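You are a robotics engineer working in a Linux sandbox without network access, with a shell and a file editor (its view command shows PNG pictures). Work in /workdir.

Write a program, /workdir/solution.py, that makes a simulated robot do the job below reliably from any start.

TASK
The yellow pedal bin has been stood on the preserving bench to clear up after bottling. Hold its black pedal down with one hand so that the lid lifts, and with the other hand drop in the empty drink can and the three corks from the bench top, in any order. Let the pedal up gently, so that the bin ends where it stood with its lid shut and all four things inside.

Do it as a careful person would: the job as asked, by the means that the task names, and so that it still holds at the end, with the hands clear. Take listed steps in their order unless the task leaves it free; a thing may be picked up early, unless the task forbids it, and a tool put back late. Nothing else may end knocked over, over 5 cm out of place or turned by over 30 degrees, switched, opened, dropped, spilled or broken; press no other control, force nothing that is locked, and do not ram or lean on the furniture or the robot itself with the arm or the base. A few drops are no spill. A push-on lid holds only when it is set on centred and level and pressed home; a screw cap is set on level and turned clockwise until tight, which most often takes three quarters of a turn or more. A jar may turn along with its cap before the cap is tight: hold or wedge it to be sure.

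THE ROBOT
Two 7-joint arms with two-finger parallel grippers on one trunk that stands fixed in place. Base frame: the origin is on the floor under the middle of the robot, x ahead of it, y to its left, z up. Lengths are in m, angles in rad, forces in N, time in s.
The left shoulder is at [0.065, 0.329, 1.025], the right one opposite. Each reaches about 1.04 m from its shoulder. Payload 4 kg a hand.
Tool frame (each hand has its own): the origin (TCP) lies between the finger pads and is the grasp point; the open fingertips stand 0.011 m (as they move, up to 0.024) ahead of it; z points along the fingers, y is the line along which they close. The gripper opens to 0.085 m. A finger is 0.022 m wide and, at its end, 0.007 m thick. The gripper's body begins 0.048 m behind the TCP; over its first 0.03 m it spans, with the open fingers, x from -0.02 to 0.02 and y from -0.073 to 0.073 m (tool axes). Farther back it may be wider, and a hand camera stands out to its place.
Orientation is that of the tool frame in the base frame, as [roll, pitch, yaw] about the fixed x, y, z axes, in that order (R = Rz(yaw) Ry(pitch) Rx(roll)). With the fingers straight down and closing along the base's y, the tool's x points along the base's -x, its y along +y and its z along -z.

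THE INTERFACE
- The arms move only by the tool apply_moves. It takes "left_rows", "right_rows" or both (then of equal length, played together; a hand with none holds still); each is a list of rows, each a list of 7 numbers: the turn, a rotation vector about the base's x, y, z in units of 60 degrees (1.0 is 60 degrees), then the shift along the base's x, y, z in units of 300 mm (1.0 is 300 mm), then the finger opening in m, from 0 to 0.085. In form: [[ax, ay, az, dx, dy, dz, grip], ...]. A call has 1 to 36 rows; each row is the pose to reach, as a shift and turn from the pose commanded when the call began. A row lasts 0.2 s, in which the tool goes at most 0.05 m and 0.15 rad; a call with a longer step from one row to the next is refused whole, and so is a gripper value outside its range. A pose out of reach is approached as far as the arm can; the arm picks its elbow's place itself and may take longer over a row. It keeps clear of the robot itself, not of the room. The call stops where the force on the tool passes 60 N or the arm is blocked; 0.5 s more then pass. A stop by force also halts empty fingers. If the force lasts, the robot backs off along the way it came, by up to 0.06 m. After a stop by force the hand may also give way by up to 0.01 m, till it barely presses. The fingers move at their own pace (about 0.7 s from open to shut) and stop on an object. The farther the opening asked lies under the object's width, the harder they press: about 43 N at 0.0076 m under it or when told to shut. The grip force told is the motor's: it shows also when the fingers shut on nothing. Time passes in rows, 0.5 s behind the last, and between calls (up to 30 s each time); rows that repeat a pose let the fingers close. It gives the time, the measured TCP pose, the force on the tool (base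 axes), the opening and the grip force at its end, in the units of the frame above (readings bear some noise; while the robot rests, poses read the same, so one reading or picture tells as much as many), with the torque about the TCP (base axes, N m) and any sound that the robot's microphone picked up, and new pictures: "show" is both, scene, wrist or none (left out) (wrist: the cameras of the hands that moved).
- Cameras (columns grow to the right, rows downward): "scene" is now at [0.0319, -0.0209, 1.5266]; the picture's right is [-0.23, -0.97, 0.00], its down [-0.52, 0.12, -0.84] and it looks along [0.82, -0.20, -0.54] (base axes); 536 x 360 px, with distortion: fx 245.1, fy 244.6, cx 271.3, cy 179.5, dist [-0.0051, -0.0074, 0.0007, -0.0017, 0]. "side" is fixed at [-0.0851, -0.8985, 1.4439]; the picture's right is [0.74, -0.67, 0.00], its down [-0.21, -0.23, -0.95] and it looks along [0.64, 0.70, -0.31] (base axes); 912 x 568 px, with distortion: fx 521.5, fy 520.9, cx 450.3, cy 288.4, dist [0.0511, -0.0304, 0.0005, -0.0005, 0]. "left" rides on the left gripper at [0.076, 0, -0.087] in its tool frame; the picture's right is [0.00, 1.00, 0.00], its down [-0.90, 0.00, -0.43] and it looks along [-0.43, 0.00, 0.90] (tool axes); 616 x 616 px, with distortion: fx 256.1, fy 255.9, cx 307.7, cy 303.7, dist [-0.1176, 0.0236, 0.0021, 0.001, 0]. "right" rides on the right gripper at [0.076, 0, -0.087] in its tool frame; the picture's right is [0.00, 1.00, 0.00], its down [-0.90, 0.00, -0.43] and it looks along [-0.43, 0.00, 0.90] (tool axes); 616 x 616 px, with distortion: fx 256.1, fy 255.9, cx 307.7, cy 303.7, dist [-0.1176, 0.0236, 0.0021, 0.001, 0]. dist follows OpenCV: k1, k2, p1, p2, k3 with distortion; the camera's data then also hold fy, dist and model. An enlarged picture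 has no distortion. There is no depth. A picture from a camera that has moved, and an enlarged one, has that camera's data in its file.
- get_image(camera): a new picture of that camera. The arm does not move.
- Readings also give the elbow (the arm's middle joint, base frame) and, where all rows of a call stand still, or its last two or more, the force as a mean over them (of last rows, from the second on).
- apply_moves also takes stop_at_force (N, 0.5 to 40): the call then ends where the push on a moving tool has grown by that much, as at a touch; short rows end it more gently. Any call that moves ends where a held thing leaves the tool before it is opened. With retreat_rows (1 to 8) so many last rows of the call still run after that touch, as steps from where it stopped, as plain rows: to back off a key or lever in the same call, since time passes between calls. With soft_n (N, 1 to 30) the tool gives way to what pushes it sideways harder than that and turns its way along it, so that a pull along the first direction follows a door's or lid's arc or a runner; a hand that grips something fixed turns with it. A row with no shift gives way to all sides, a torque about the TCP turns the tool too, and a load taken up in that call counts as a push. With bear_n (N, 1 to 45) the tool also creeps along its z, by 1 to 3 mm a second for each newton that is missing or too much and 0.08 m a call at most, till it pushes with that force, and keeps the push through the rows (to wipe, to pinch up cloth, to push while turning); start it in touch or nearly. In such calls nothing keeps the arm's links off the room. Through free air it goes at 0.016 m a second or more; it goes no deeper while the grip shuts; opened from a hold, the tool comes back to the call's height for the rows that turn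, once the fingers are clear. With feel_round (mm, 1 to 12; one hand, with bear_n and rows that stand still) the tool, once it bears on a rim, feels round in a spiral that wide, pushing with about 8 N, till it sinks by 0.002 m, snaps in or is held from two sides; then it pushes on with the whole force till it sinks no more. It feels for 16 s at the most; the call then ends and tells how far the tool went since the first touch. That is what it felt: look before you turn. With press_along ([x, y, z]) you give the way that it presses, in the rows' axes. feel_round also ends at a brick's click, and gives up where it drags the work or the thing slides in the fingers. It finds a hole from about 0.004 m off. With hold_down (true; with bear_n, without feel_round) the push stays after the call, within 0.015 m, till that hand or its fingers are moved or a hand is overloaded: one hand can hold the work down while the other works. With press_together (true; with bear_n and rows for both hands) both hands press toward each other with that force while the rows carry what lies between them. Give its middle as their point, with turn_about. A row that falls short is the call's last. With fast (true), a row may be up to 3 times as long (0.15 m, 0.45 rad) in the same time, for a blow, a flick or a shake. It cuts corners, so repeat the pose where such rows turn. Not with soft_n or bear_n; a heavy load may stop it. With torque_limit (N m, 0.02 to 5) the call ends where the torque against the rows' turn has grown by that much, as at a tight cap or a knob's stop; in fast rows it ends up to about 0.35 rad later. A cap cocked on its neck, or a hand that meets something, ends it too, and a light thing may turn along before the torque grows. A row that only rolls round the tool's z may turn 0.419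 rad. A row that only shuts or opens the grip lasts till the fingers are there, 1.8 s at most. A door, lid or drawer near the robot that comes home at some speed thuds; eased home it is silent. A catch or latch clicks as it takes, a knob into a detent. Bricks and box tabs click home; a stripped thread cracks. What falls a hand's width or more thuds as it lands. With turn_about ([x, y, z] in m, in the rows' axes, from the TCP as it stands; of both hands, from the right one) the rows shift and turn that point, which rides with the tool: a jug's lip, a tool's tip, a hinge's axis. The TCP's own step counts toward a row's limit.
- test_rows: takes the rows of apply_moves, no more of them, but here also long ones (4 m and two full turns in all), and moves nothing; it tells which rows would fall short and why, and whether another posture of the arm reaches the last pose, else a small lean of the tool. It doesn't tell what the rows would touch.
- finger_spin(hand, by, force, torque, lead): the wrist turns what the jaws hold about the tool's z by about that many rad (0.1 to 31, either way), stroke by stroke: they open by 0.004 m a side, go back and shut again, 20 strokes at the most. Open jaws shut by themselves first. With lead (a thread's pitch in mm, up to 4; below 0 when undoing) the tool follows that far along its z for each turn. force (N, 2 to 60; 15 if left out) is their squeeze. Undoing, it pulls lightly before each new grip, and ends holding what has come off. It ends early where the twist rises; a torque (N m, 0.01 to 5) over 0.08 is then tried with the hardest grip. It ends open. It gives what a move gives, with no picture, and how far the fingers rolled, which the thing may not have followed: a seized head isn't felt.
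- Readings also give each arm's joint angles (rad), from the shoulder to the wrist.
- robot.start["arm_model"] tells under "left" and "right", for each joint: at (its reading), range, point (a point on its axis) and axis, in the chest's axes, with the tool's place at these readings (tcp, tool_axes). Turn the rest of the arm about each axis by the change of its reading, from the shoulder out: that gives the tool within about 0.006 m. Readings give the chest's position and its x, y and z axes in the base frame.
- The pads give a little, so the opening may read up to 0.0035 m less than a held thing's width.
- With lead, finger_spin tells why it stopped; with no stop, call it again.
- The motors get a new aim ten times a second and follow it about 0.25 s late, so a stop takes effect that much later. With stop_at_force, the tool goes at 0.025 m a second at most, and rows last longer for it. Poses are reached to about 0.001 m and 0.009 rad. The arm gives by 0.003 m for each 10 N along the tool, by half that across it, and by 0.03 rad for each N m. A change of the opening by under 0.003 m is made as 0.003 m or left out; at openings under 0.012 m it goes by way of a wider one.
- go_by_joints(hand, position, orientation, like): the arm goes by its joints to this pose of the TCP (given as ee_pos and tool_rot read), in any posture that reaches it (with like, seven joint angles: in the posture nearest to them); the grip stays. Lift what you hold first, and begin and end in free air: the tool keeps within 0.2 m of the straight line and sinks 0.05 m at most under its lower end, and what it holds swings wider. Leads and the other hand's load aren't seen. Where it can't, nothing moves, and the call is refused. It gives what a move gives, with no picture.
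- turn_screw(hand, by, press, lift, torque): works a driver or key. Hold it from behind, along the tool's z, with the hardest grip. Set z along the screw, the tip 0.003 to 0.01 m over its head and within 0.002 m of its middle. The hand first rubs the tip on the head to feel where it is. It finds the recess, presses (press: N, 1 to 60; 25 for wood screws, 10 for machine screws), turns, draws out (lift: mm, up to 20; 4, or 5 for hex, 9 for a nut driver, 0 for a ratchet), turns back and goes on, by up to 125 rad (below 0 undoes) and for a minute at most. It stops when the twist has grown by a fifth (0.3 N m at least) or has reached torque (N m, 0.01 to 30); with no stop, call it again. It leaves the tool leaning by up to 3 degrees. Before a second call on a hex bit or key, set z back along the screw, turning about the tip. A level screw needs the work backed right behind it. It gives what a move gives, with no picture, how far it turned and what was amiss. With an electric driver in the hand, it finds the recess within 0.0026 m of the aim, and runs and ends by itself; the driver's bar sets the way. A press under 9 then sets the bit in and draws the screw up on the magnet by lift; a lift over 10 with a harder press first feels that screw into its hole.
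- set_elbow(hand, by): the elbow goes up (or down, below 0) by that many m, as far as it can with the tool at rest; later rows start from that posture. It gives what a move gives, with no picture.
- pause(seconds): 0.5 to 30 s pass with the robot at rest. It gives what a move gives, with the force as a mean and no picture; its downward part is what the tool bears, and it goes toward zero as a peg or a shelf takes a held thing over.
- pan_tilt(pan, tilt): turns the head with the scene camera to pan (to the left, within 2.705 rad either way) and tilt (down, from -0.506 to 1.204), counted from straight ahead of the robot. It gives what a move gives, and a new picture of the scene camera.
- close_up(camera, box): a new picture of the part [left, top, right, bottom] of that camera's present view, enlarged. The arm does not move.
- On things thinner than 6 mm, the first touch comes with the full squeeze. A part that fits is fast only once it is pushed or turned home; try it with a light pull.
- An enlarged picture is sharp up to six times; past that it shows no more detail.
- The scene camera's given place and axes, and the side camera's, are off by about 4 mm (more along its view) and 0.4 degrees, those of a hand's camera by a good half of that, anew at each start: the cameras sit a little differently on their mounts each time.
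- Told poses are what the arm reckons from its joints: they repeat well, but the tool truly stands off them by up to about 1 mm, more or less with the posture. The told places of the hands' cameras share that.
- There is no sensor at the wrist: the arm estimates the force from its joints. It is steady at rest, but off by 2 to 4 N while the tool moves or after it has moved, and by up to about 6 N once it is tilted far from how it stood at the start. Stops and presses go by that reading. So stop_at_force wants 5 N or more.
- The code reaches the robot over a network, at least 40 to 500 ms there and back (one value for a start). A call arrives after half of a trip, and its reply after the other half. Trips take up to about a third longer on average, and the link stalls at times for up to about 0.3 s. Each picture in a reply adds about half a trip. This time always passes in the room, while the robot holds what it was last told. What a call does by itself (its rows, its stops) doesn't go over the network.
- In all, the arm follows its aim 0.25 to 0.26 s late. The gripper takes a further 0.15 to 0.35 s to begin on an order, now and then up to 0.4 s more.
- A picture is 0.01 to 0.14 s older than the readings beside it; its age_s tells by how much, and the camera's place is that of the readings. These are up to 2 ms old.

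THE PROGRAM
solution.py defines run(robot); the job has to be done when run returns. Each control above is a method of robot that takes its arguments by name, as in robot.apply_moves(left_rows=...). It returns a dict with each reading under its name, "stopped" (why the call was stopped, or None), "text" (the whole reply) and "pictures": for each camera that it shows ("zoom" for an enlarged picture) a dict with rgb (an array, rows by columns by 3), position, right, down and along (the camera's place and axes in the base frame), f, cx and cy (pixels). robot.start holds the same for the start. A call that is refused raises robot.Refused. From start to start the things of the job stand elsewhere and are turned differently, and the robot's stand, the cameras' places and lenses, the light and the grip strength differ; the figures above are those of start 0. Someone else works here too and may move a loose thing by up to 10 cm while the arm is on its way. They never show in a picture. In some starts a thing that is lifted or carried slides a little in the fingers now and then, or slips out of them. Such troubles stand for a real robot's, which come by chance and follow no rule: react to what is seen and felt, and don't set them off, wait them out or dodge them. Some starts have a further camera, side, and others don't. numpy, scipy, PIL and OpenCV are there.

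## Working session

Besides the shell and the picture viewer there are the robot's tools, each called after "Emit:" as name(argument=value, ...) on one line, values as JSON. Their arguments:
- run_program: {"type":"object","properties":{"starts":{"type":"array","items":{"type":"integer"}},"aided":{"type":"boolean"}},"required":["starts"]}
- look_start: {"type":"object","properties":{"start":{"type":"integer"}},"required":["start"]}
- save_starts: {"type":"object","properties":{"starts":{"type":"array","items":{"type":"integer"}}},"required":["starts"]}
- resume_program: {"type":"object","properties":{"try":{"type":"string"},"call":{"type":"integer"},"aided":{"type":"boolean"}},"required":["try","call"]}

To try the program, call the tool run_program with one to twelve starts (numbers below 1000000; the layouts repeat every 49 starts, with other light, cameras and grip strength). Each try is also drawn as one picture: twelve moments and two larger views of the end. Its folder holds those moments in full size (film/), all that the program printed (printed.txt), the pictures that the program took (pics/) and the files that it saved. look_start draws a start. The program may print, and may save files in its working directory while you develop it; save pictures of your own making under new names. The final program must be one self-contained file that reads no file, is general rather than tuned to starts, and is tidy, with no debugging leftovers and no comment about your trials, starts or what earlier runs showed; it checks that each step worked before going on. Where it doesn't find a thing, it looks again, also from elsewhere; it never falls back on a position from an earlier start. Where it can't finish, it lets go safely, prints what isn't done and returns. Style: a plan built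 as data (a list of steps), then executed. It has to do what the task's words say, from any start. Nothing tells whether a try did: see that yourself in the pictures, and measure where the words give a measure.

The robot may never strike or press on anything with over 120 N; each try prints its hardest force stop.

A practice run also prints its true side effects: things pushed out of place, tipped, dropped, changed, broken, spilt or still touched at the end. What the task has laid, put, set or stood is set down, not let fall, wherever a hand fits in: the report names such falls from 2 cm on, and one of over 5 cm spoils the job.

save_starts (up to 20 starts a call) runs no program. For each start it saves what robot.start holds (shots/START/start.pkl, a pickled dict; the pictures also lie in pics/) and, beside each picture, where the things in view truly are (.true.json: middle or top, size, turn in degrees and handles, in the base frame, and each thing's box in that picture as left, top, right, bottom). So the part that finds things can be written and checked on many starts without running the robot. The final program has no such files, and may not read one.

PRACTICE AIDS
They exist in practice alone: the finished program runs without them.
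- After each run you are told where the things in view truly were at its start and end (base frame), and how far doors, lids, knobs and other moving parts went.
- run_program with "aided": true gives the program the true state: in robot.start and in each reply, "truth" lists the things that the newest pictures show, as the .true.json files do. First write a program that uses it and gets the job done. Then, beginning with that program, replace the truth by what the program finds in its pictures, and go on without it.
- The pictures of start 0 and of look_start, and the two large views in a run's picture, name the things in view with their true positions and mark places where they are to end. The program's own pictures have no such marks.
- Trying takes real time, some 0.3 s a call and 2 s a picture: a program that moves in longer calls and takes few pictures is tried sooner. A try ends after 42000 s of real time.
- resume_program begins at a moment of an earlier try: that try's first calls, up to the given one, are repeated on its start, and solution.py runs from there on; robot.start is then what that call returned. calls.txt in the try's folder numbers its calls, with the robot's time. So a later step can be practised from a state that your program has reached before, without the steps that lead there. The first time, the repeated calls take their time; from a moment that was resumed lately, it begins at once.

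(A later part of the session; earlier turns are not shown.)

Emit:
run_program(starts=[116,101,119,122,123,124,125,126,127,128,130,135], aided=true)

```text
start 116: the program ran to its end; ended at 327 s after 164 calls; force stops 0; side effects: none; picture: runs/025_start116/film.png
truly, at the start (base frame, m): empty lemonade can middle [0.501, -0.303, 0.917], turned -174.0 degrees; yellow recycling bin middle [0.818, -0.006, 1.032], turned 156.0 degrees; cork middle [0.597, -0.087, 0.881], turned -21.0 degrees; cork middle [0.474, 0.104, 0.881], turned 76.0 degrees; cork middle [0.652, 0.346, 0.881], turned 123.0 degrees; vinegar cruet middle [0.55, 0.314, 0.902], turned -90.0 degrees; vinegar crock tap middle [0.765, 0.43, 1.043], turned to 0.0 degrees (shut 0.0, open 90.0); lettuce middle [0.55, 0.65, 0.906], turned -90.0 degrees
truly, at the end (base frame, m): empty lemonade can middle [0.764, -0.021, 0.917], turned 47.0 degrees; yellow recycling bin middle [0.818, -0.006, 1.032], turned 156.0 degrees; cork middle [0.83, 0.05, 0.896], turned 76.0 degrees; cork middle [0.862, 0.073, 0.896], turned 21.0 degrees; cork middle [0.86, -0.043, 0.896], turned -141.0 degrees; lettuce middle [0.55, 0.65, 0.906], turned -90.0 degrees
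truly, parts that move: vinegar crock tap turns from 0 (shut) to 90 (open) degrees: 0 at the start, 0 to 0 on the way, 0 at the end; empty preserving jar lid turns from 0 (shut) to 115 (open) degrees: -0 at the start, -0 to -0 on the way, -0 at the end; yellow recycling bin pedal turns from 0 (shut) to 6 (open) degrees: -0 at the start, -0 to 6.5 on the way, -0 at the end; empty preserving jar clip turns from 0 (shut) to 110 (open) degrees: -0 at the start, -0 to -0 on the way, -0 at the end; empty preserving jar lid turns from 0 (shut) to 115 (open) degrees: -0 at the start, -0 to -0 on the way, -0 at the end; empty preserving jar lid turns from 0 (shut) to 115 (open) degrees: -0 at the start, -0 to -0 on the way, -0 at the end; yellow recycling bin lid turns from 0 (shut) to 94 (open) degrees: -0 at the start, -0 to 68.2 on the way, -0 at the end; jar of mirabelles clip turns from 0 (shut) to 110 (open) degrees: -0 at the start, -0 to -0 on the way, -0 at the end
Done.
real 710 cpu 13 calls 164

start 101: the program ran to its end; ended at 595 s after 269 calls; force stops 0; side effects: none; picture: runs/025_start101/film.png
truly, at the start (base frame, m): empty lemonade can middle [0.587, -0.322, 0.917], turned -163.0 degrees; yellow recycling bin middle [0.867, 0.107, 1.032], turned 152.0 degrees; cork middle [0.486, 0.196, 0.881], turned -34.0 degrees; cork middle [0.586, 0.301, 0.881], turned -24.0 degrees; cork middle [0.641, 0.139, 0.881], turned -173.0 degrees; vinegar cruet middle [0.55, 0.367, 0.902], turned -90.0 degrees
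truly, at the end (base frame, m): empty lemonade can middle [0.835, 0.086, 0.917], turned -159.0 degrees; yellow recycling bin middle [0.867, 0.109, 1.032], turned 154.0 degrees; cork middle [0.839, 0.012, 0.896], turned -110.0 degrees; cork middle [0.852, 0.21, 0.905], turned -148.0 degrees; cork middle [0.784, 0.163, 0.896], turned -34.0 degrees; tall fridge-freezer fridge door middle [0.401, -0.819, 1.262], turned to 0.0 degrees (shut 0.0, open 112.0)
truly, parts that move: tall fridge-freezer fridge door turns from 0 (shut) to 112 (open) degrees: 0 at the start, 0 to 0 on the way, 0 at the end; vinegar crock tap turns from 0 (shut) to 90 (open) degrees: 0 at the start, 0 to 0 on the way, 0 at the end; yellow recycling bin pedal turns from 0 (shut) to 6 (open) degrees: -0 at the start, -0 to 6.5 on the way, -0 at the end; yellow recycling bin lid turns from 0 (shut) to 94 (open) degrees: -0 at the start, -0 to 68.2 on the way, -0 at the end; can crusher lever turns from 0 (shut) to 85 (open) degrees: 85 at the start, 85 to 85 on the way, 85 at the end; jar of mirabelles clip turns from 0 (shut) to 110 (open) degrees: -0 at the start, -0 to -0 on the way, -0 at the end; jar of ratatouille clip turns from 0 (shut) to 110 (open) degrees: -0 at the start, -0 to -0 on the way, -0 at the end; jar of mirabelles lid turns from 0 (shut) to 115 (open) degrees: -0 at the start, -0 to -0 on the way, -0 at the end
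Done.
real 1146 cpu 19 calls 269

start 119: the program ran to its end; ended at 395 s after 191 calls; force stops 0; side effects: none; picture: runs/025_start119/film.png
truly, at the start (base frame, m): empty lemonade can middle [0.54, -0.403, 0.917], turned 76.0 degrees; yellow recycling bin middle [0.881, -0.031, 1.032], turned -77.0 degrees; cork middle [0.656, -0.13, 0.881], turned -160.0 degrees; cork middle [0.639, 0.069, 0.881], turned -77.0 degrees; cork middle [0.702, 0.164, 0.881], turned 39.0 degrees; vinegar cruet middle [0.6, 0.167, 0.902], turned -90.0 degrees; lettuce middle [0.6, 0.6, 0.906], turned -90.0 degrees
truly, at the end (base frame, m): empty lemonade can middle [0.821, -0.021, 0.917], turned 160.0 degrees; yellow recycling bin middle [0.881, -0.031, 1.032], turned -77.0 degrees; cork middle [0.908, 0.067, 0.896], turned -105.0 degrees; cork middle [0.88, 0.049, 0.896], turned 55.0 degrees; cork middle [0.971, -0.076, 0.905], turned 101.0 degrees
truly, parts that move: vinegar crock tap turns from 0 (shut) to 90 (open) degrees: 0 at the start, 0 to 0 on the way, 0 at the end; yellow recycling bin pedal turns from 0 (shut) to 6 (open) degrees: -0 at the start, -0 to 6.5 on the way, -0 at the end; yellow recycling bin lid turns from 0 (shut) to 94 (open) degrees: -0 at the start, -0 to 68.2 on the way, -0 at the end; empty preserving jar lid turns from 0 (shut) to 115 (open) degrees: -0 at the start, -0 to -0 on the way, -0 at the end; empty preserving jar lid turns from 0 (shut) to 115 (open) degrees: -0 at the start, -0 to -0 on the way, -0 at the end; empty preserving jar clip turns from 0 (shut) to 110 (open) degrees: -0 at the start, -0 to -0 on the way, -0 at the end; empty preserving jar lid turns from 0 (shut) to 115 (open) degrees: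 -0 at the start, -0 to -0 on the way, -0 at the end; can crusher lever turns from 0 (shut) to 85 (open) degrees: 85 at the start, 85 to 85 on the way, 85 at the end
a cork has slipped out of the fingers
Done.
real 821 cpu 22 calls 191

start 122: the program ran to its end; ended at 408 s after 226 calls; force stops 0; side effects: none; picture: runs/025_start122/film.png
truly, at the start (base frame, m): empty lemonade can middle [0.512, -0.281, 0.917], turned 5.0 degrees; yellow recycling bin middle [0.817, -0.109, 1.032], turned -174.0 degrees; cork middle [0.525, 0.246, 0.881], turned -174.0 degrees; cork middle [0.466, 0.193, 0.881], turned 166.0 degrees; cork middle [0.627, 0.071, 0.881], turned 172.0 degrees; vinegar cruet middle [0.602, 0.36, 0.902], turned -90.0 degrees; lettuce middle [0.55, 0.6, 0.906], turned -90.0 degrees; vinegar crock tap middle [0.765, 0.38, 1.043], turned to 0.0 degrees (shut 0.0, open 90.0)
truly, at the end (base frame, m): empty lemonade can middle [0.781, -0.073, 0.917], turned 70.0 degrees; yellow recycling bin middle [0.817, -0.109, 1.032], turned -174.0 degrees; cork middle [0.716, -0.116, 0.896], turned -176.0 degrees; cork middle [0.919, -0.119, 0.896], turned -7.0 degrees; cork middle [0.854, -0.018, 0.896], turned 64.0 degrees; lettuce middle [0.55, 0.6, 0.906], turned -90.0 degrees
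truly, parts that move: vinegar crock tap turns from 0 (shut) to 90 (open) degrees: 0 at the start, 0 to 0 on the way, 0 at the end; yellow recycling bin pedal turns from 0 (shut) to 6 (open) degrees: -0 at the start, -0 to 6.5 on the way, -0 at the end; yellow recycling bin lid turns from 0 (shut) to 94 (open) degrees: -0 at the start, -0 to 68.2 on the way, -0 at the end; empty preserving jar lid turns from 0 (shut) to 115 (open) degrees: -0 at the start, -0 to -0 on the way, -0 at the end; jar of mirabelles clip turns from 0 (shut) to 110 (open) degrees: -0 at the start, -0 to -0 on the way, -0 at the end; jar of ratatouille clip turns from 0 (shut) to 110 (open) degrees: -0 at the start, -0 to -0 on the way, -0 at the end; jar of cherries clip turns from 0 (shut) to 110 (open) degrees: -0 at the start, -0 to -0 on the way, -0 at the end; can crusher lever turns from 0 (shut) to 85 (open) degrees: 85 at the start, 85 to 85 on the way, 85 at the end
a cork has slipped out of the fingers
Done.
real 891 cpu 13 calls 226

start 123: the program ran to its end; ended at 295 s after 141 calls; force stops 0; side effects: none; picture: runs/025_start123/film.png
truly, at the start (base frame, m): empty lemonade can middle [0.511, -0.161, 0.917], turned -38.0 degrees; yellow recycling bin middle [0.874, 0.015, 1.032], turned -61.0 degrees; cork middle [0.576, 0.254, 0.881], turned -24.0 degrees; cork middle [0.499, 0.15, 0.881], turned -177.0 degrees; cork middle [0.56, 0.149, 0.881], turned 126.0 degrees; vinegar cruet middle [0.64, 0.41, 0.902], turned -90.0 degrees; vinegar crock tap middle [0.765, 0.43, 1.043], turned to 0.0 degrees (shut 0.0, open 90.0); lettuce middle [0.55, 0.65, 0.906], turned -90.0 degrees
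truly, at the end (base frame, m): empty lemonade can middle [0.881, -0.01, 0.941], turned -6.0 degrees; yellow recycling bin middle [0.874, 0.015, 1.032], turned -61.0 degrees; cork middle [0.86, 0.052, 0.896], turned 58.0 degrees; cork middle [0.773, 0.036, 0.905], turned -22.0 degrees; cork middle [0.847, 0.089, 0.896], turned -110.0 degrees; lettuce middle [0.55, 0.65, 0.906], turned -90.0 degrees
truly, parts that move: vinegar crock tap turns from 0 (shut) to 90 (open) degrees: 0 at the start, 0 to 0 on the way, 0 at the end; yellow recycling bin pedal turns from 0 (shut) to 6 (open) degrees: -0 at the start, -0 to 6.5 on the way, -0 at the end; can crusher lever turns from 0 (shut) to 85 (open) degrees: 85 at the start, 85 to 85 on the way, 85 at the end; yellow recycling bin lid turns from 0 (shut) to 94 (open) degrees: -0 at the start, -0 to 68.2 on the way, -0 at the end; jar of mirabelles clip turns from 0 (shut) to 110 (open) degrees: -0 at the start, -0 to -0 on the way, -0 at the end; jar of cherries clip turns from 0 (shut) to 110 (open) degrees: -0 at the start, -0 to -0 on the way, -0 at the end; jar of mirabelles lid turns from 0 (shut) to 115 (open) degrees: -0 at the start, -0 to -0 on the way, -0 at the end; jar of ratatouille clip turns from 0 (shut) to 110 (open) degrees: -0 at the start, -0 to -0 on the way, -0 at the end
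Done.
real 591 cpu 12 calls 141

start 124: the program ran to its end; ended at 345 s after 168 calls; force stops 0; side effects: none; picture: runs/025_start124/film.png
truly, at the start (base frame, m): empty lemonade can middle [0.531, -0.372, 0.917], turned -95.0 degrees; yellow recycling bin middle [0.846, -0.032, 1.032], turned -8.0 degrees; cork middle [0.546, 0.313, 0.881], turned 133.0 degrees; cork middle [0.499, 0.305, 0.881], turned 2.0 degrees; cork middle [0.511, 0.395, 0.881], turned 169.0 degrees; vinegar cruet middle [0.55, 0.468, 0.902], turned -90.0 degrees; vinegar crock tap middle [0.765, 0.43, 1.043], turned to 0.0 degrees (shut 0.0, open 90.0); lettuce middle [0.55, 0.65, 0.906], turned -90.0 degrees
truly, at the end (base frame, m): empty lemonade can middle [0.857, -0.058, 0.917], turned -83.0 degrees; yellow recycling bin middle [0.846, -0.032, 1.032], turned -7.0 degrees; cork middle [0.922, 0.027, 0.896], turned -161.0 degrees; cork middle [0.826, -0.128, 0.896], turned 66.0 degrees; cork middle [0.873, -0.128, 0.896], turned -78.0 degrees; vinegar cruet middle [0.55, 0.468, 0.902], turned -90.0 degrees; lettuce middle [0.55, 0.65, 0.906], turned -90.0 degrees
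truly, parts that move: vinegar crock tap turns from 0 (shut) to 90 (open) degrees: 0 at the start, 0 to 0 on the way, 0 at the end; yellow recycling bin pedal turns from 0 (shut) to 6 (open) degrees: -0 at the start, -0 to 6.5 on the way, -0 at the end; can crusher lever turns from 0 (shut) to 85 (open) degrees: 85 at the start, 85 to 85 on the way, 85 at the end; yellow recycling bin lid turns from 0 (shut) to 94 (open) degrees: -0 at the start, -0 to 68.2 on the way, -0 at the end; empty preserving jar lid turns from 0 (shut) to 115 (open) degrees: -0 at the start, -0 to -0 on the way, -0 at the end; jar of mirabelles clip turns from 0 (shut) to 110 (open) degrees: -0 at the start, -0 to -0 on the way, -0 at the end; jar of ratatouille clip turns from 0 (shut) to 110 (open) degrees: -0 at the start, -0 to -0 on the way, -0 at the end; jar of stewed apple clip turns from 0 (shut) to 110 (open) degrees: -0 at the start, -0 to -0 on the way, -0 at the end
Done.
real 715 cpu 14 calls 168

start 125: the program ran to its end; ended at 660 s after 286 calls; force stops 0; side effects: none; picture: runs/025_start125/film.png
truly, at the start (base frame, m): empty lemonade can middle [0.598, -0.297, 0.917], turned -33.0 degrees; yellow recycling bin middle [0.878, 0.001, 1.032], turned 141.0 degrees; cork middle [0.583, 0.234, 0.881], turned -26.0 degrees; cork middle [0.48, 0.429, 0.881], turned 74.0 degrees; cork middle [0.608, 0.132, 0.881], turned 3.0 degrees; vinegar cruet middle [0.55, 0.447, 0.902], turned -90.0 degrees; lettuce middle [0.55, 0.6, 0.906], turned -90.0 degrees; vinegar crock tap middle [0.765, 0.38, 1.043], turned to 0.0 degrees (shut 0.0, open 90.0)
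truly, at the end (base frame, m): empty lemonade can middle [0.844, 0.033, 0.917], turned -16.0 degrees; yellow recycling bin middle [0.874, 0.003, 1.032], turned 144.0 degrees; cork middle [0.805, 0.076, 0.896], turned -42.0 degrees; cork middle [0.935, -0.079, 0.905], turned -51.0 degrees; cork middle [0.902, 0.027, 0.896], turned -132.0 degrees; lettuce middle [0.55, 0.6, 0.906], turned -90.0 degrees; vinegar cruet middle [0.55, 0.447, 0.902], turned -90.0 degrees
truly, parts that move: vinegar crock tap turns from 0 (shut) to 90 (open) degrees: 0 at the start, 0 to 0 on the way, 0 at the end; empty preserving jar lid turns from 0 (shut) to 115 (open) degrees: -0 at the start, -0 to -0 on the way, -0 at the end; empty preserving jar clip turns from 0 (shut) to 110 (open) degrees: -0 at the start, -0 to -0 on the way, -0 at the end; yellow recycling bin pedal turns from 0 (shut) to 6 (open) degrees: -0 at the start, -0 to 6.5 on the way, -0 at the end; yellow recycling bin lid turns from 0 (shut) to 94 (open) degrees: -0 at the start, -0 to 68.2 on the way, -0 at the end; can crusher lever turns from 0 (shut) to 85 (open) degrees: 85 at the start, 85 to 85 on the way, 85 at the end; empty preserving jar lid turns from 0 (shut) to 115 (open) degrees: -0 at the start, -0 to -0 on the way, -0 at the end; empty preserving jar lid turns from 0 (shut) to 115 (open) degrees: -0 at the start, -0 to -0 on the way, -0 at the end
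a cork has slipped out of the fingers
Done.
real 1309 cpu 21 calls 286

start 126: the program ran to its end; ended at 293 s after 140 calls; force stops 0; side effects: none; picture: runs/025_start126/film.png
truly, at the start (base frame, m): empty lemonade can middle [0.574, -0.128, 0.917], turned 148.0 degrees; yellow recycling bin middle [0.818, 0.025, 1.032], turned -173.0 degrees; cork middle [0.542, 0.377, 0.881], turned -4.0 degrees; cork middle [0.597, 0.295, 0.881], turned -150.0 degrees; cork middle [0.614, 0.108, 0.881], turned 3.0 degrees; vinegar cruet middle [0.6, 0.457, 0.902], turned -90.0 degrees; lettuce middle [0.6, 0.6, 0.906], turned -90.0 degrees
truly, at the end (base frame, m): empty lemonade can middle [0.789, -0.028, 0.917], turned -100.0 degrees; yellow recycling bin middle [0.818, 0.025, 1.032], turned -173.0 degrees; cork middle [0.819, 0.016, 0.896], turned 50.0 degrees; cork middle [0.77, 0.028, 0.896], turned 43.0 degrees; cork middle [0.729, 0.047, 0.896], turned -77.0 degrees
truly, parts that move: vinegar crock tap turns from 0 (shut) to 90 (open) degrees: 0 at the start, 0 to 0 on the way, 0 at the end; yellow recycling bin pedal turns from 0 (shut) to 6 (open) degrees: -0 at the start, -0 to 6.5 on the way, -0 at the end; empty preserving jar lid turns from 0 (shut) to 115 (open) degrees: -0 at the start, -0 to -0 on the way, -0 at the end; yellow recycling bin lid turns from 0 (shut) to 94 (open) degrees: -0 at the start, -0 to 68.2 on the way, -0 at the end; jar of cherries clip turns from 0 (shut) to 110 (open) degrees: -0 at the start, -0 to -0 on the way, -0 at the end; jar of mirabelles clip turns from 0 (shut) to 110 (open) degrees: -0 at the start, -0 to -0 on the way, -0 at the end; empty preserving jar lid turns from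 0 (shut) to 115 (open) degrees: -0 at the start, -0 to -0 on the way, -0 at the end; empty preserving jar lid turns from 0 (shut) to 115 (open) degrees: -0 at the start, -0 to -0 on the way, -0 at the end
Done.
real 643 cpu 10 calls 140

start 127: the program ran to its end; ended at 424 s after 173 calls; force stops 0; side effects: none; picture: runs/025_start127/film.png
truly, at the start (base frame, m): empty lemonade can middle [0.647, -0.202, 0.917], turned 125.0 degrees; yellow recycling bin middle [0.928, -0.057, 1.032], turned -145.0 degrees; cork middle [0.664, 0.38, 0.881], turned 176.0 degrees; cork middle [0.529, 0.383, 0.881], turned 171.0 degrees; cork middle [0.651, 0.202, 0.881], turned 164.0 degrees; vinegar cruet middle [0.6, 0.516, 0.902], turned -90.0 degrees; lettuce middle [0.6, 0.65, 0.906], turned -90.0 degrees
truly, at the end (base frame, m): empty lemonade can middle [0.932, -0.009, 0.917], turned -94.0 degrees; yellow recycling bin middle [0.928, -0.057, 1.032], turned -145.0 degrees; cork middle [0.859, -0.068, 0.896], turned 96.0 degrees; cork middle [0.826, -0.073, 0.905], turned 45.0 degrees; cork middle [0.856, -0.116, 0.896], turned -100.0 degrees
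truly, parts that move: vinegar crock tap turns from 0 (shut) to 90 (open) degrees: 0 at the start, 0 to 0 on the way, 0 at the end; empty preserving jar lid turns from 0 (shut) to 115 (open) degrees: -0 at the start, -0 to -0 on the way, -0 at the end; yellow recycling bin pedal turns from 0 (shut) to 6 (open) degrees: -0 at the start, -0 to 6.5 on the way, -0 at the end; empty preserving jar clip turns from 0 (shut) to 110 (open) degrees: -0 at the start, -0 to -0 on the way, -0 at the end; empty preserving jar lid turns from 0 (shut) to 115 (open) degrees: -0 at the start, -0 to -0 on the way, -0 at the end; yellow recycling bin lid turns from 0 (shut) to 94 (open) degrees: -0 at the start, -0 to 68.2 on the way, -0 at the end; empty preserving jar lid turns from 0 (shut) to 115 (open) degrees: -0 at the start, -0 to -0 on the way, -0 at the end; can crusher lever turns from 0 (shut) to 85 (open) degrees: 85 at the start, 85 to 85 on the way, 85 at the end
Done.
real 868 cpu 12 calls 173

start 128: the program ran to its end; ended at 395 s after 181 calls; force stops 0; side effects: none; picture: runs/025_start128/film.png
truly, at the start (base frame, m): empty lemonade can middle [0.605, -0.47, 0.917], turned 128.0 degrees; yellow recycling bin middle [0.919, -0.172, 1.032], turned -41.0 degrees; cork middle [0.538, -0.041, 0.881], turned -62.0 degrees; cork middle [0.641, -0.139, 0.881], turned 59.0 degrees; cork middle [0.754, 0.112, 0.881], turned 112.0 degrees; vinegar cruet middle [0.6, 0.175, 0.902], turned -90.0 degrees; lettuce middle [0.6, 0.6, 0.906], turned -90.0 degrees
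truly, at the end (base frame, m): empty lemonade can middle [0.869, -0.177, 0.917], turned 72.0 degrees; yellow recycling bin middle [0.919, -0.172, 1.032], turned -41.0 degrees; cork middle [0.869, -0.251, 0.896], turned 31.0 degrees; cork middle [0.885, -0.088, 0.896], turned -158.0 degrees; cork middle [0.968, -0.082, 0.896], turned 60.0 degrees; lettuce middle [0.6, 0.6, 0.906], turned -90.0 degrees
truly, parts that move: yellow recycling bin pedal turns from 0 (shut) to 6 (open) degrees: -0 at the start, -0 to 6.5 on the way, -0 at the end; can crusher lever turns from 0 (shut) to 85 (open) degrees: 85 at the start, 85 to 85 on the way, 85 at the end; yellow recycling bin lid turns from 0 (shut) to 94 (open) degrees: -0 at the start, -0 to 68.2 on the way, -0 at the end; vinegar crock tap turns from 0 (shut) to 90 (open) degrees: 0 at the start, 0 to 0 on the way, 0 at the end; jar of stewed apple clip turns from 0 (shut) to 110 (open) degrees: -0 at the start, -0 to -0 on the way, -0 at the end
Done.
real 848 cpu 13 calls 181

start 130: the program ran to its end; ended at 317 s after 156 calls; force stops 0; side effects: none; picture: runs/025_start130/film.png
truly, at the start (base frame, m): empty lemonade can middle [0.649, -0.551, 0.917], turned -53.0 degrees; yellow recycling bin middle [0.844, -0.128, 1.032], turned -34.0 degrees; cork middle [0.532, -0.08, 0.881], turned -100.0 degrees; cork middle [0.612, 0.384, 0.881], turned -97.0 degrees; cork middle [0.621, 0.025, 0.881], turned 71.0 degrees; vinegar cruet middle [0.6, 0.305, 0.902], turned -90.0 degrees; lettuce middle [0.6, 0.6, 0.906], turned -90.0 degrees
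truly, at the end (base frame, m): empty lemonade can middle [0.818, -0.08, 0.917], turned 86.0 degrees; yellow recycling bin middle [0.844, -0.128, 1.032], turned -34.0 degrees; cork middle [0.785, -0.183, 0.896], turned -48.0 degrees; cork middle [0.871, -0.215, 0.896], turned -107.0 degrees; cork middle [0.919, -0.128, 0.896], turned 64.0 degrees; lettuce middle [0.6, 0.6, 0.906], turned -90.0 degrees
truly, parts that move: vinegar crock tap turns from 0 (shut) to 90 (open) degrees: 0 at the start, 0 to 0 on the way, 0 at the end; yellow recycling bin pedal turns from 0 (shut) to 6 (open) degrees: -0 at the start, -0 to 6.5 on the way, -0 at the end; can crusher lever turns from 0 (shut) to 85 (open) degrees: 85 at the start, 85 to 85 on the way, 85 at the end; yellow recycling bin lid turns from 0 (shut) to 94 (open) degrees: -0 at the start, -0 to 68.2 on the way, -0 at the end; jar of mirabelles clip turns from 0 (shut) to 110 (open) degrees: -0 at the start, -0 to -0 on the way, -0 at the end; jar of ratatouille clip turns from 0 (shut) to 110 (open) degrees: -0 at the start, -0 to -0 on the way, -0 at the end; jar of stewed apple clip turns from 0 (shut) to 110 (open) degrees: -0 at the start, -0 to -0 on the way, -0 at the end; empty preserving jar lid turns from 0 (shut) to 115 (open) degrees: -0 at the start, -0 to -0 on the way, -0 at the end
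Done.
real 681 cpu 13 calls 156

start 135: the program ran to its end; ended at 365 s after 181 calls; force stops 0; side effects: none; picture: runs/025_start135/film.png
truly, at the start (base frame, m): empty lemonade can middle [0.544, -0.439, 0.917], turned 152.0 degrees; yellow recycling bin middle [0.732, -0.101, 1.032], turned 159.0 degrees; cork middle [0.479, -0.099, 0.881], turned -135.0 degrees; cork middle [0.489, 0.468, 0.881], turned -73.0 degrees; cork middle [0.48, 0.242, 0.881], turned 40.0 degrees; vinegar cruet middle [0.519, 0.36, 0.902], turned -90.0 degrees; lettuce middle [0.55, 0.6, 0.906], turned -90.0 degrees; vinegar crock tap middle [0.765, 0.38, 1.043], turned to 0.0 degrees (shut 0.0, open 90.0)
truly, at the end (base frame, m): empty lemonade can middle [0.731, -0.049, 0.917], turned -150.0 degrees; yellow recycling bin middle [0.732, -0.101, 1.032], turned 159.0 degrees; cork middle [0.816, -0.096, 0.896], turned 77.0 degrees; cork middle [0.655, -0.031, 0.905], turned -114.0 degrees; cork middle [0.636, -0.078, 0.896], turned -2.0 degrees; lettuce middle [0.55, 0.6, 0.906], turned -90.0 degrees; vinegar cruet middle [0.519, 0.36, 0.902], turned -90.0 degrees
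truly, parts that move: vinegar crock tap turns from 0 (shut) to 90 (open) degrees: 0 at the start, 0 to 0 on the way, 0 at the end; empty preserving jar lid turns from 0 (shut) to 115 (open) degrees: -0 at the start, -0 to -0 on the way, -0 at the end; empty preserving jar lid turns from 0 (shut) to 115 (open) degrees: -0 at the start, -0 to -0 on the way, -0 at the end; empty preserving jar clip turns from 0 (shut) to 110 (open) degrees: -0 at the start, -0 to -0 on the way, -0 at the end; empty preserving jar lid turns from 0 (shut) to 115 (open) degrees: -0 at the start, -0 to -0 on the way, -0 at the end; empty preserving jar clip turns from 0 (shut) to 110 (open) degrees: -0 at the start, -0 to -0 on the way, -0 at the end; empty preserving jar clip turns from 0 (shut) to 110 (open) degrees: -0 at the start, -0 to -0 on the way, -0 at the end; salad spinner lid turns from 0 (shut) to 100 (open) degrees: -0 at the start, -0 to -0 on the way, -0 at the end
Done.
real 766 cpu 14 calls 181
```

```bash
cd /workdir; for d in runs/025_* ; do echo "== $d"; grep -v '^ease\|^press\|^cruet\|^crock\|^squeeze\|^arc\|^head error\|^step\|^again' $d/trace.txt | cut -c1-170 | sed 's/np.float64//g'; done
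```

```text
== runs/025_start101
Approach(turn=(30.0), shift=array([-0.,  0.]), pedal_hand='left', cost=(5.3799044520489865), moves=[], things=[Thing(kind='cork', xy=array([0.488, 0.1
stroke 32 [[62.07, 0.96, -42.93, 26.0, -90.0], [-117.93, 0.96, 42.07, 26.0, 0.0]] turned 30.5 off [ 0.013 -0.001]
stroke -1 [[77.11, 0.96, -42.89, 26.0, -90.0], [-102.89, 0.96, 34.61, 26.0, 90.0]] turned 28.0 off [-0.007  0.   ]
   [ 81 apply_moves 157.0 None ['heard: click'] ]
   [ 113 apply_moves 223.8 None ['heard: thud'] ]
   [ 131 apply_moves 262.5 None ['heard: thud'] ]
   [ 151 apply_moves 310.3 None ['heard: thud'] ]
   [ 172 apply_moves 360.0 None ['heard: thud'] ]
Approach(turn=0.0, shift=array([0., 0.]), pedal_hand='', cost=10.0, moves=[], things=[])
stroke -31 [[102.34, 0.96, -42.66, 26.0, -90.0], [-77.66, 0.96, 42.34, 14.0, 0.0]] turned -6.1 off [-0.004 -0.001]
stroke 8 [[72.23, 0.96, -42.77, 26.0, -90.0], [-107.77, 0.96, 34.73, 26.0, 90.0]] turned 2.2 off [-0.002 -0.   ]
== runs/025_start116
Approach(turn=(0.0), shift=array([-0.,  0.]), pedal_hand='left', cost=(5.748475538330878), moves=[('left', Thing(kind='cork', xy=array([0.65, 0.35]), 
   [ 46 apply_moves 74.2 None ['heard: click'] ]
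   [ 68 apply_moves 117.5 None ['heard: thud'] ]
   [ 91 apply_moves 157.8 None ['heard: thud'] ]
   [ 109 apply_moves 192.8 None ['heard: thud'] ]
   [ 127 apply_moves 226.3 None ['heard: thud'] ]
Approach(turn=0.0, shift=array([0., 0.]), pedal_hand='', cost=10.0, moves=[], things=[])
== runs/025_start119
Approach(turn=(0.0), shift=array([-0., -0.]), pedal_hand='right', cost=(7.294308041740168), moves=[('left', Thing(kind='cork', xy=array([ 0.654, -0.13
   [ 43 apply_moves 89.9 stopped in row 2 (right hand): the force on the tool changed by as much as was asked; the commanded pose now lies on the row's line, as far along
   [ 62 apply_moves 118.1 None ['heard: click'] ]
   [ 76 go_by_joints 142.8 stopped (left hand): the held thing left the tool; the commanded pose is now the measured one ['heard: thud'] ]
   [ 99 apply_moves 185.8 None ['heard: thud'] ]
   [ 117 apply_moves 220.5 None ['heard: thud'] ]
   [ 137 apply_moves 260.0 None ['heard: thud'] ]
   [ 156 apply_moves 299.7 None ['heard: thud'] ]
Approach(turn=0.0, shift=array([0., 0.]), pedal_hand='', cost=10.0, moves=[], things=[])
== runs/025_start122
Approach(turn=(0.0), shift=array([-0., -0.]), pedal_hand='left', cost=(1.9081207829294304), moves=[], things=[Thing(kind='cork', xy=array([0.465, 0.19
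   [ 28 apply_moves 51.4 None ['heard: click'] ]
   [ 42 go_by_joints 80.8 stopped (right hand): the held thing left the tool; the commanded pose is now the measured one ['heard: thud'] ]
   [ 96 apply_moves 168.0 None ['heard: thud'] ]
   [ 115 apply_moves 207.1 None ['heard: thud, thud'] ]
   [ 134 apply_moves 244.7 None ['heard: thud'] ]
   [ 191 apply_moves 306.5 None ['heard: thud'] ]
Approach(turn=0.0, shift=array([0., 0.]), pedal_hand='', cost=10.0, moves=[], things=[])
== runs/025_start123
Approach(turn=(0.0), shift=array([-0.,  0.]), pedal_hand='right', cost=(1.826219541843034), moves=[], things=[Thing(kind='cork', xy=array([0.501, 0.14
   [ 32 apply_moves 61.3 None ['heard: click'] ]
   [ 52 apply_moves 96.3 None ['heard: thud'] ]
   [ 73 apply_moves 136.9 None ['heard: thud'] ]
   [ 91 apply_moves 174.4 None ['heard: thud'] ]
   [ 107 apply_moves 204.3 None ['heard: thud'] ]
Approach(turn=0.0, shift=array([0., 0.]), pedal_hand='', cost=10.0, moves=[], things=[])
== runs/025_start124
Approach(turn=(0.0), shift=array([-0., -0.]), pedal_hand='right', cost=(3.916988410323503), moves=[('right', Thing(kind='can', xy=array([ 0.533, -0.37
   [ 48 apply_moves 83.7 None ['heard: click'] ]
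   [ 68 apply_moves 119.0 None ['heard: thud'] ]
   [ 86 apply_moves 155.8 None ['heard: thud'] ]
   [ 114 apply_moves 209.6 None ['heard: thud'] ]
   [ 132 apply_moves 243.9 None ['heard: thud'] ]
Approach(turn=0.0, shift=array([0., 0.]), pedal_hand='', cost=10.0, moves=[], things=[])
== runs/025_start125
Approach(turn=(60.0), shift=array([-0., -0.]), pedal_hand='left', cost=(7.190978417011626), moves=[], things=[Thing(kind='cork', xy=array([0.616, 0.13
stroke 45 [[75.29, 0.96, -19.71, 26.0, -90.0], [-104.71, 0.96, 42.79, 26.0, 90.0]] turned 38.9 off [0.019 0.017]
stroke 23 [[91.28, 0.96, -18.72, 26.0, -90.0], [-88.72, 0.96, 43.78, 26.0, 90.0]] turned 61.7 off [0.008 0.007]
stroke -3 [[105.61, 0.96, -26.89, 26.0, -90.0], [-74.39, 0.96, 50.61, 26.0, 90.0]] turned 58.6 off [-0.003 -0.001]
   [ 82 apply_moves 172.6 None ['heard: click'] ]
   [ 101 apply_moves 211.9 None ['heard: thud'] ]
   [ 119 apply_moves 255.3 None ['heard: thud'] ]
   [ 139 go_by_joints 308.3 stopped (right hand): the held thing left the tool; the commanded pose is now the measured one ['heard: thud'] ]
   [ 176 apply_moves 396.9 None ['heard: thud'] ]
   [ 197 apply_moves 440.6 None ['heard: thud'] ]
Approach(turn=0.0, shift=array([0., 0.]), pedal_hand='', cost=10.0, moves=[], things=[])
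stroke -45 [[120.36, 0.96, -19.64, 26.0, -90.0], [-59.64, 0.96, 42.86, 26.0, 90.0]] turned 6.0 off [-0.005  0.001]
stroke -8 [[110.25, 0.96, -34.75, 26.0, -90.0], [-69.75, 0.96, 50.25, 26.0, 90.0]] turned -4.1 off [0.002 0.003]
stroke 6 [[95.37, 0.96, -27.13, 26.0, -90.0], [-84.63, 0.96, 50.37, 26.0, 90.0]] turned 1.9 off [-0.001  0.002]
== runs/025_start126
Approach(turn=(0.0), shift=array([-0., -0.]), pedal_hand='left', cost=(3.629597895698108), moves=[], things=[Thing(kind='can', xy=array([ 0.582, -0.12
   [ 27 apply_moves 48.1 None ['heard: click'] ]
   [ 49 apply_moves 83.3 None ['heard: thud'] ]
   [ 67 apply_moves 119.5 None ['heard: thud'] ]
   [ 86 apply_moves 156.6 None ['heard: thud'] ]
   [ 105 apply_moves 198.9 None ['heard: thud'] ]
Approach(turn=0.0, shift=array([0., 0.]), pedal_hand='', cost=10.0, moves=[], things=[])
== runs/025_start127
Approach(turn=(0.0), shift=array([-0., -0.]), pedal_hand='left', cost=(5.432273969676138), moves=[('left', Thing(kind='cork', xy=array([0.666, 0.382])
   [ 43 apply_moves 84.5 None ['heard: click'] ]
   [ 79 apply_moves 171.1 None ['heard: thud'] ]
   [ 102 apply_moves 234.5 None ['heard: thud'] ]
   [ 121 apply_moves 277.1 None ['heard: thud'] ]
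   [ 138 apply_moves 319.2 None ['heard: thud'] ]
Approach(turn=0.0, shift=array([0., 0.]), pedal_hand='', cost=10.0, moves=[], things=[])
== runs/025_start128
Approach(turn=(0.0), shift=array([-0., -0.]), pedal_hand='right', cost=(4.142440931080214), moves=[('right', Thing(kind='can', xy=array([ 0.617, -0.48
   [ 42 apply_moves 79.0 None ['heard: click'] ]
   [ 63 apply_moves 120.8 None ['heard: thud'] ]
   [ 80 apply_moves 159.5 None ['heard: thud'] ]
   [ 97 apply_moves 197.6 None ['heard: thud'] ]
   [ 145 apply_moves 294.4 None ['heard: thud'] ]
Approach(turn=0.0, shift=array([0., 0.]), pedal_hand='', cost=10.0, moves=[], things=[])
== runs/025_start130
Approach(turn=(0.0), shift=array([-0.,  0.]), pedal_hand='right', cost=(4.712489280071242), moves=[('right', Thing(kind='can', xy=array([ 0.647, -0.54
   [ 47 apply_moves 86.8 None ['heard: click'] ]
   [ 67 apply_moves 122.3 None ['heard: thud'] ]
   [ 84 apply_moves 155.2 None ['heard: thud'] ]
   [ 104 apply_moves 199.1 None ['heard: thud'] ]
   [ 122 apply_moves 233.4 None ['heard: thud'] ]
Approach(turn=0.0, shift=array([0., 0.]), pedal_hand='', cost=10.0, moves=[], things=[])
== runs/025_start135
Approach(turn=(0.0), shift=array([-0., -0.]), pedal_hand='left', cost=(4.594628807269906), moves=[('left', Thing(kind='cork', xy=array([0.493, 0.471])
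   [ 53 apply_moves 102.3 None ['heard: click'] ]
   [ 73 apply_moves 138.3 None ['heard: thud'] ]
   [ 105 apply_moves 186.4 None ['heard: thud'] ]
   [ 121 apply_moves 216.0 None ['heard: thud'] ]
   [ 144 apply_moves 261.1 None ['heard: thud'] ]
Approach(turn=0.0, shift=array([0., 0.]), pedal_hand='', cost=10.0, moves=[], things=[])
```

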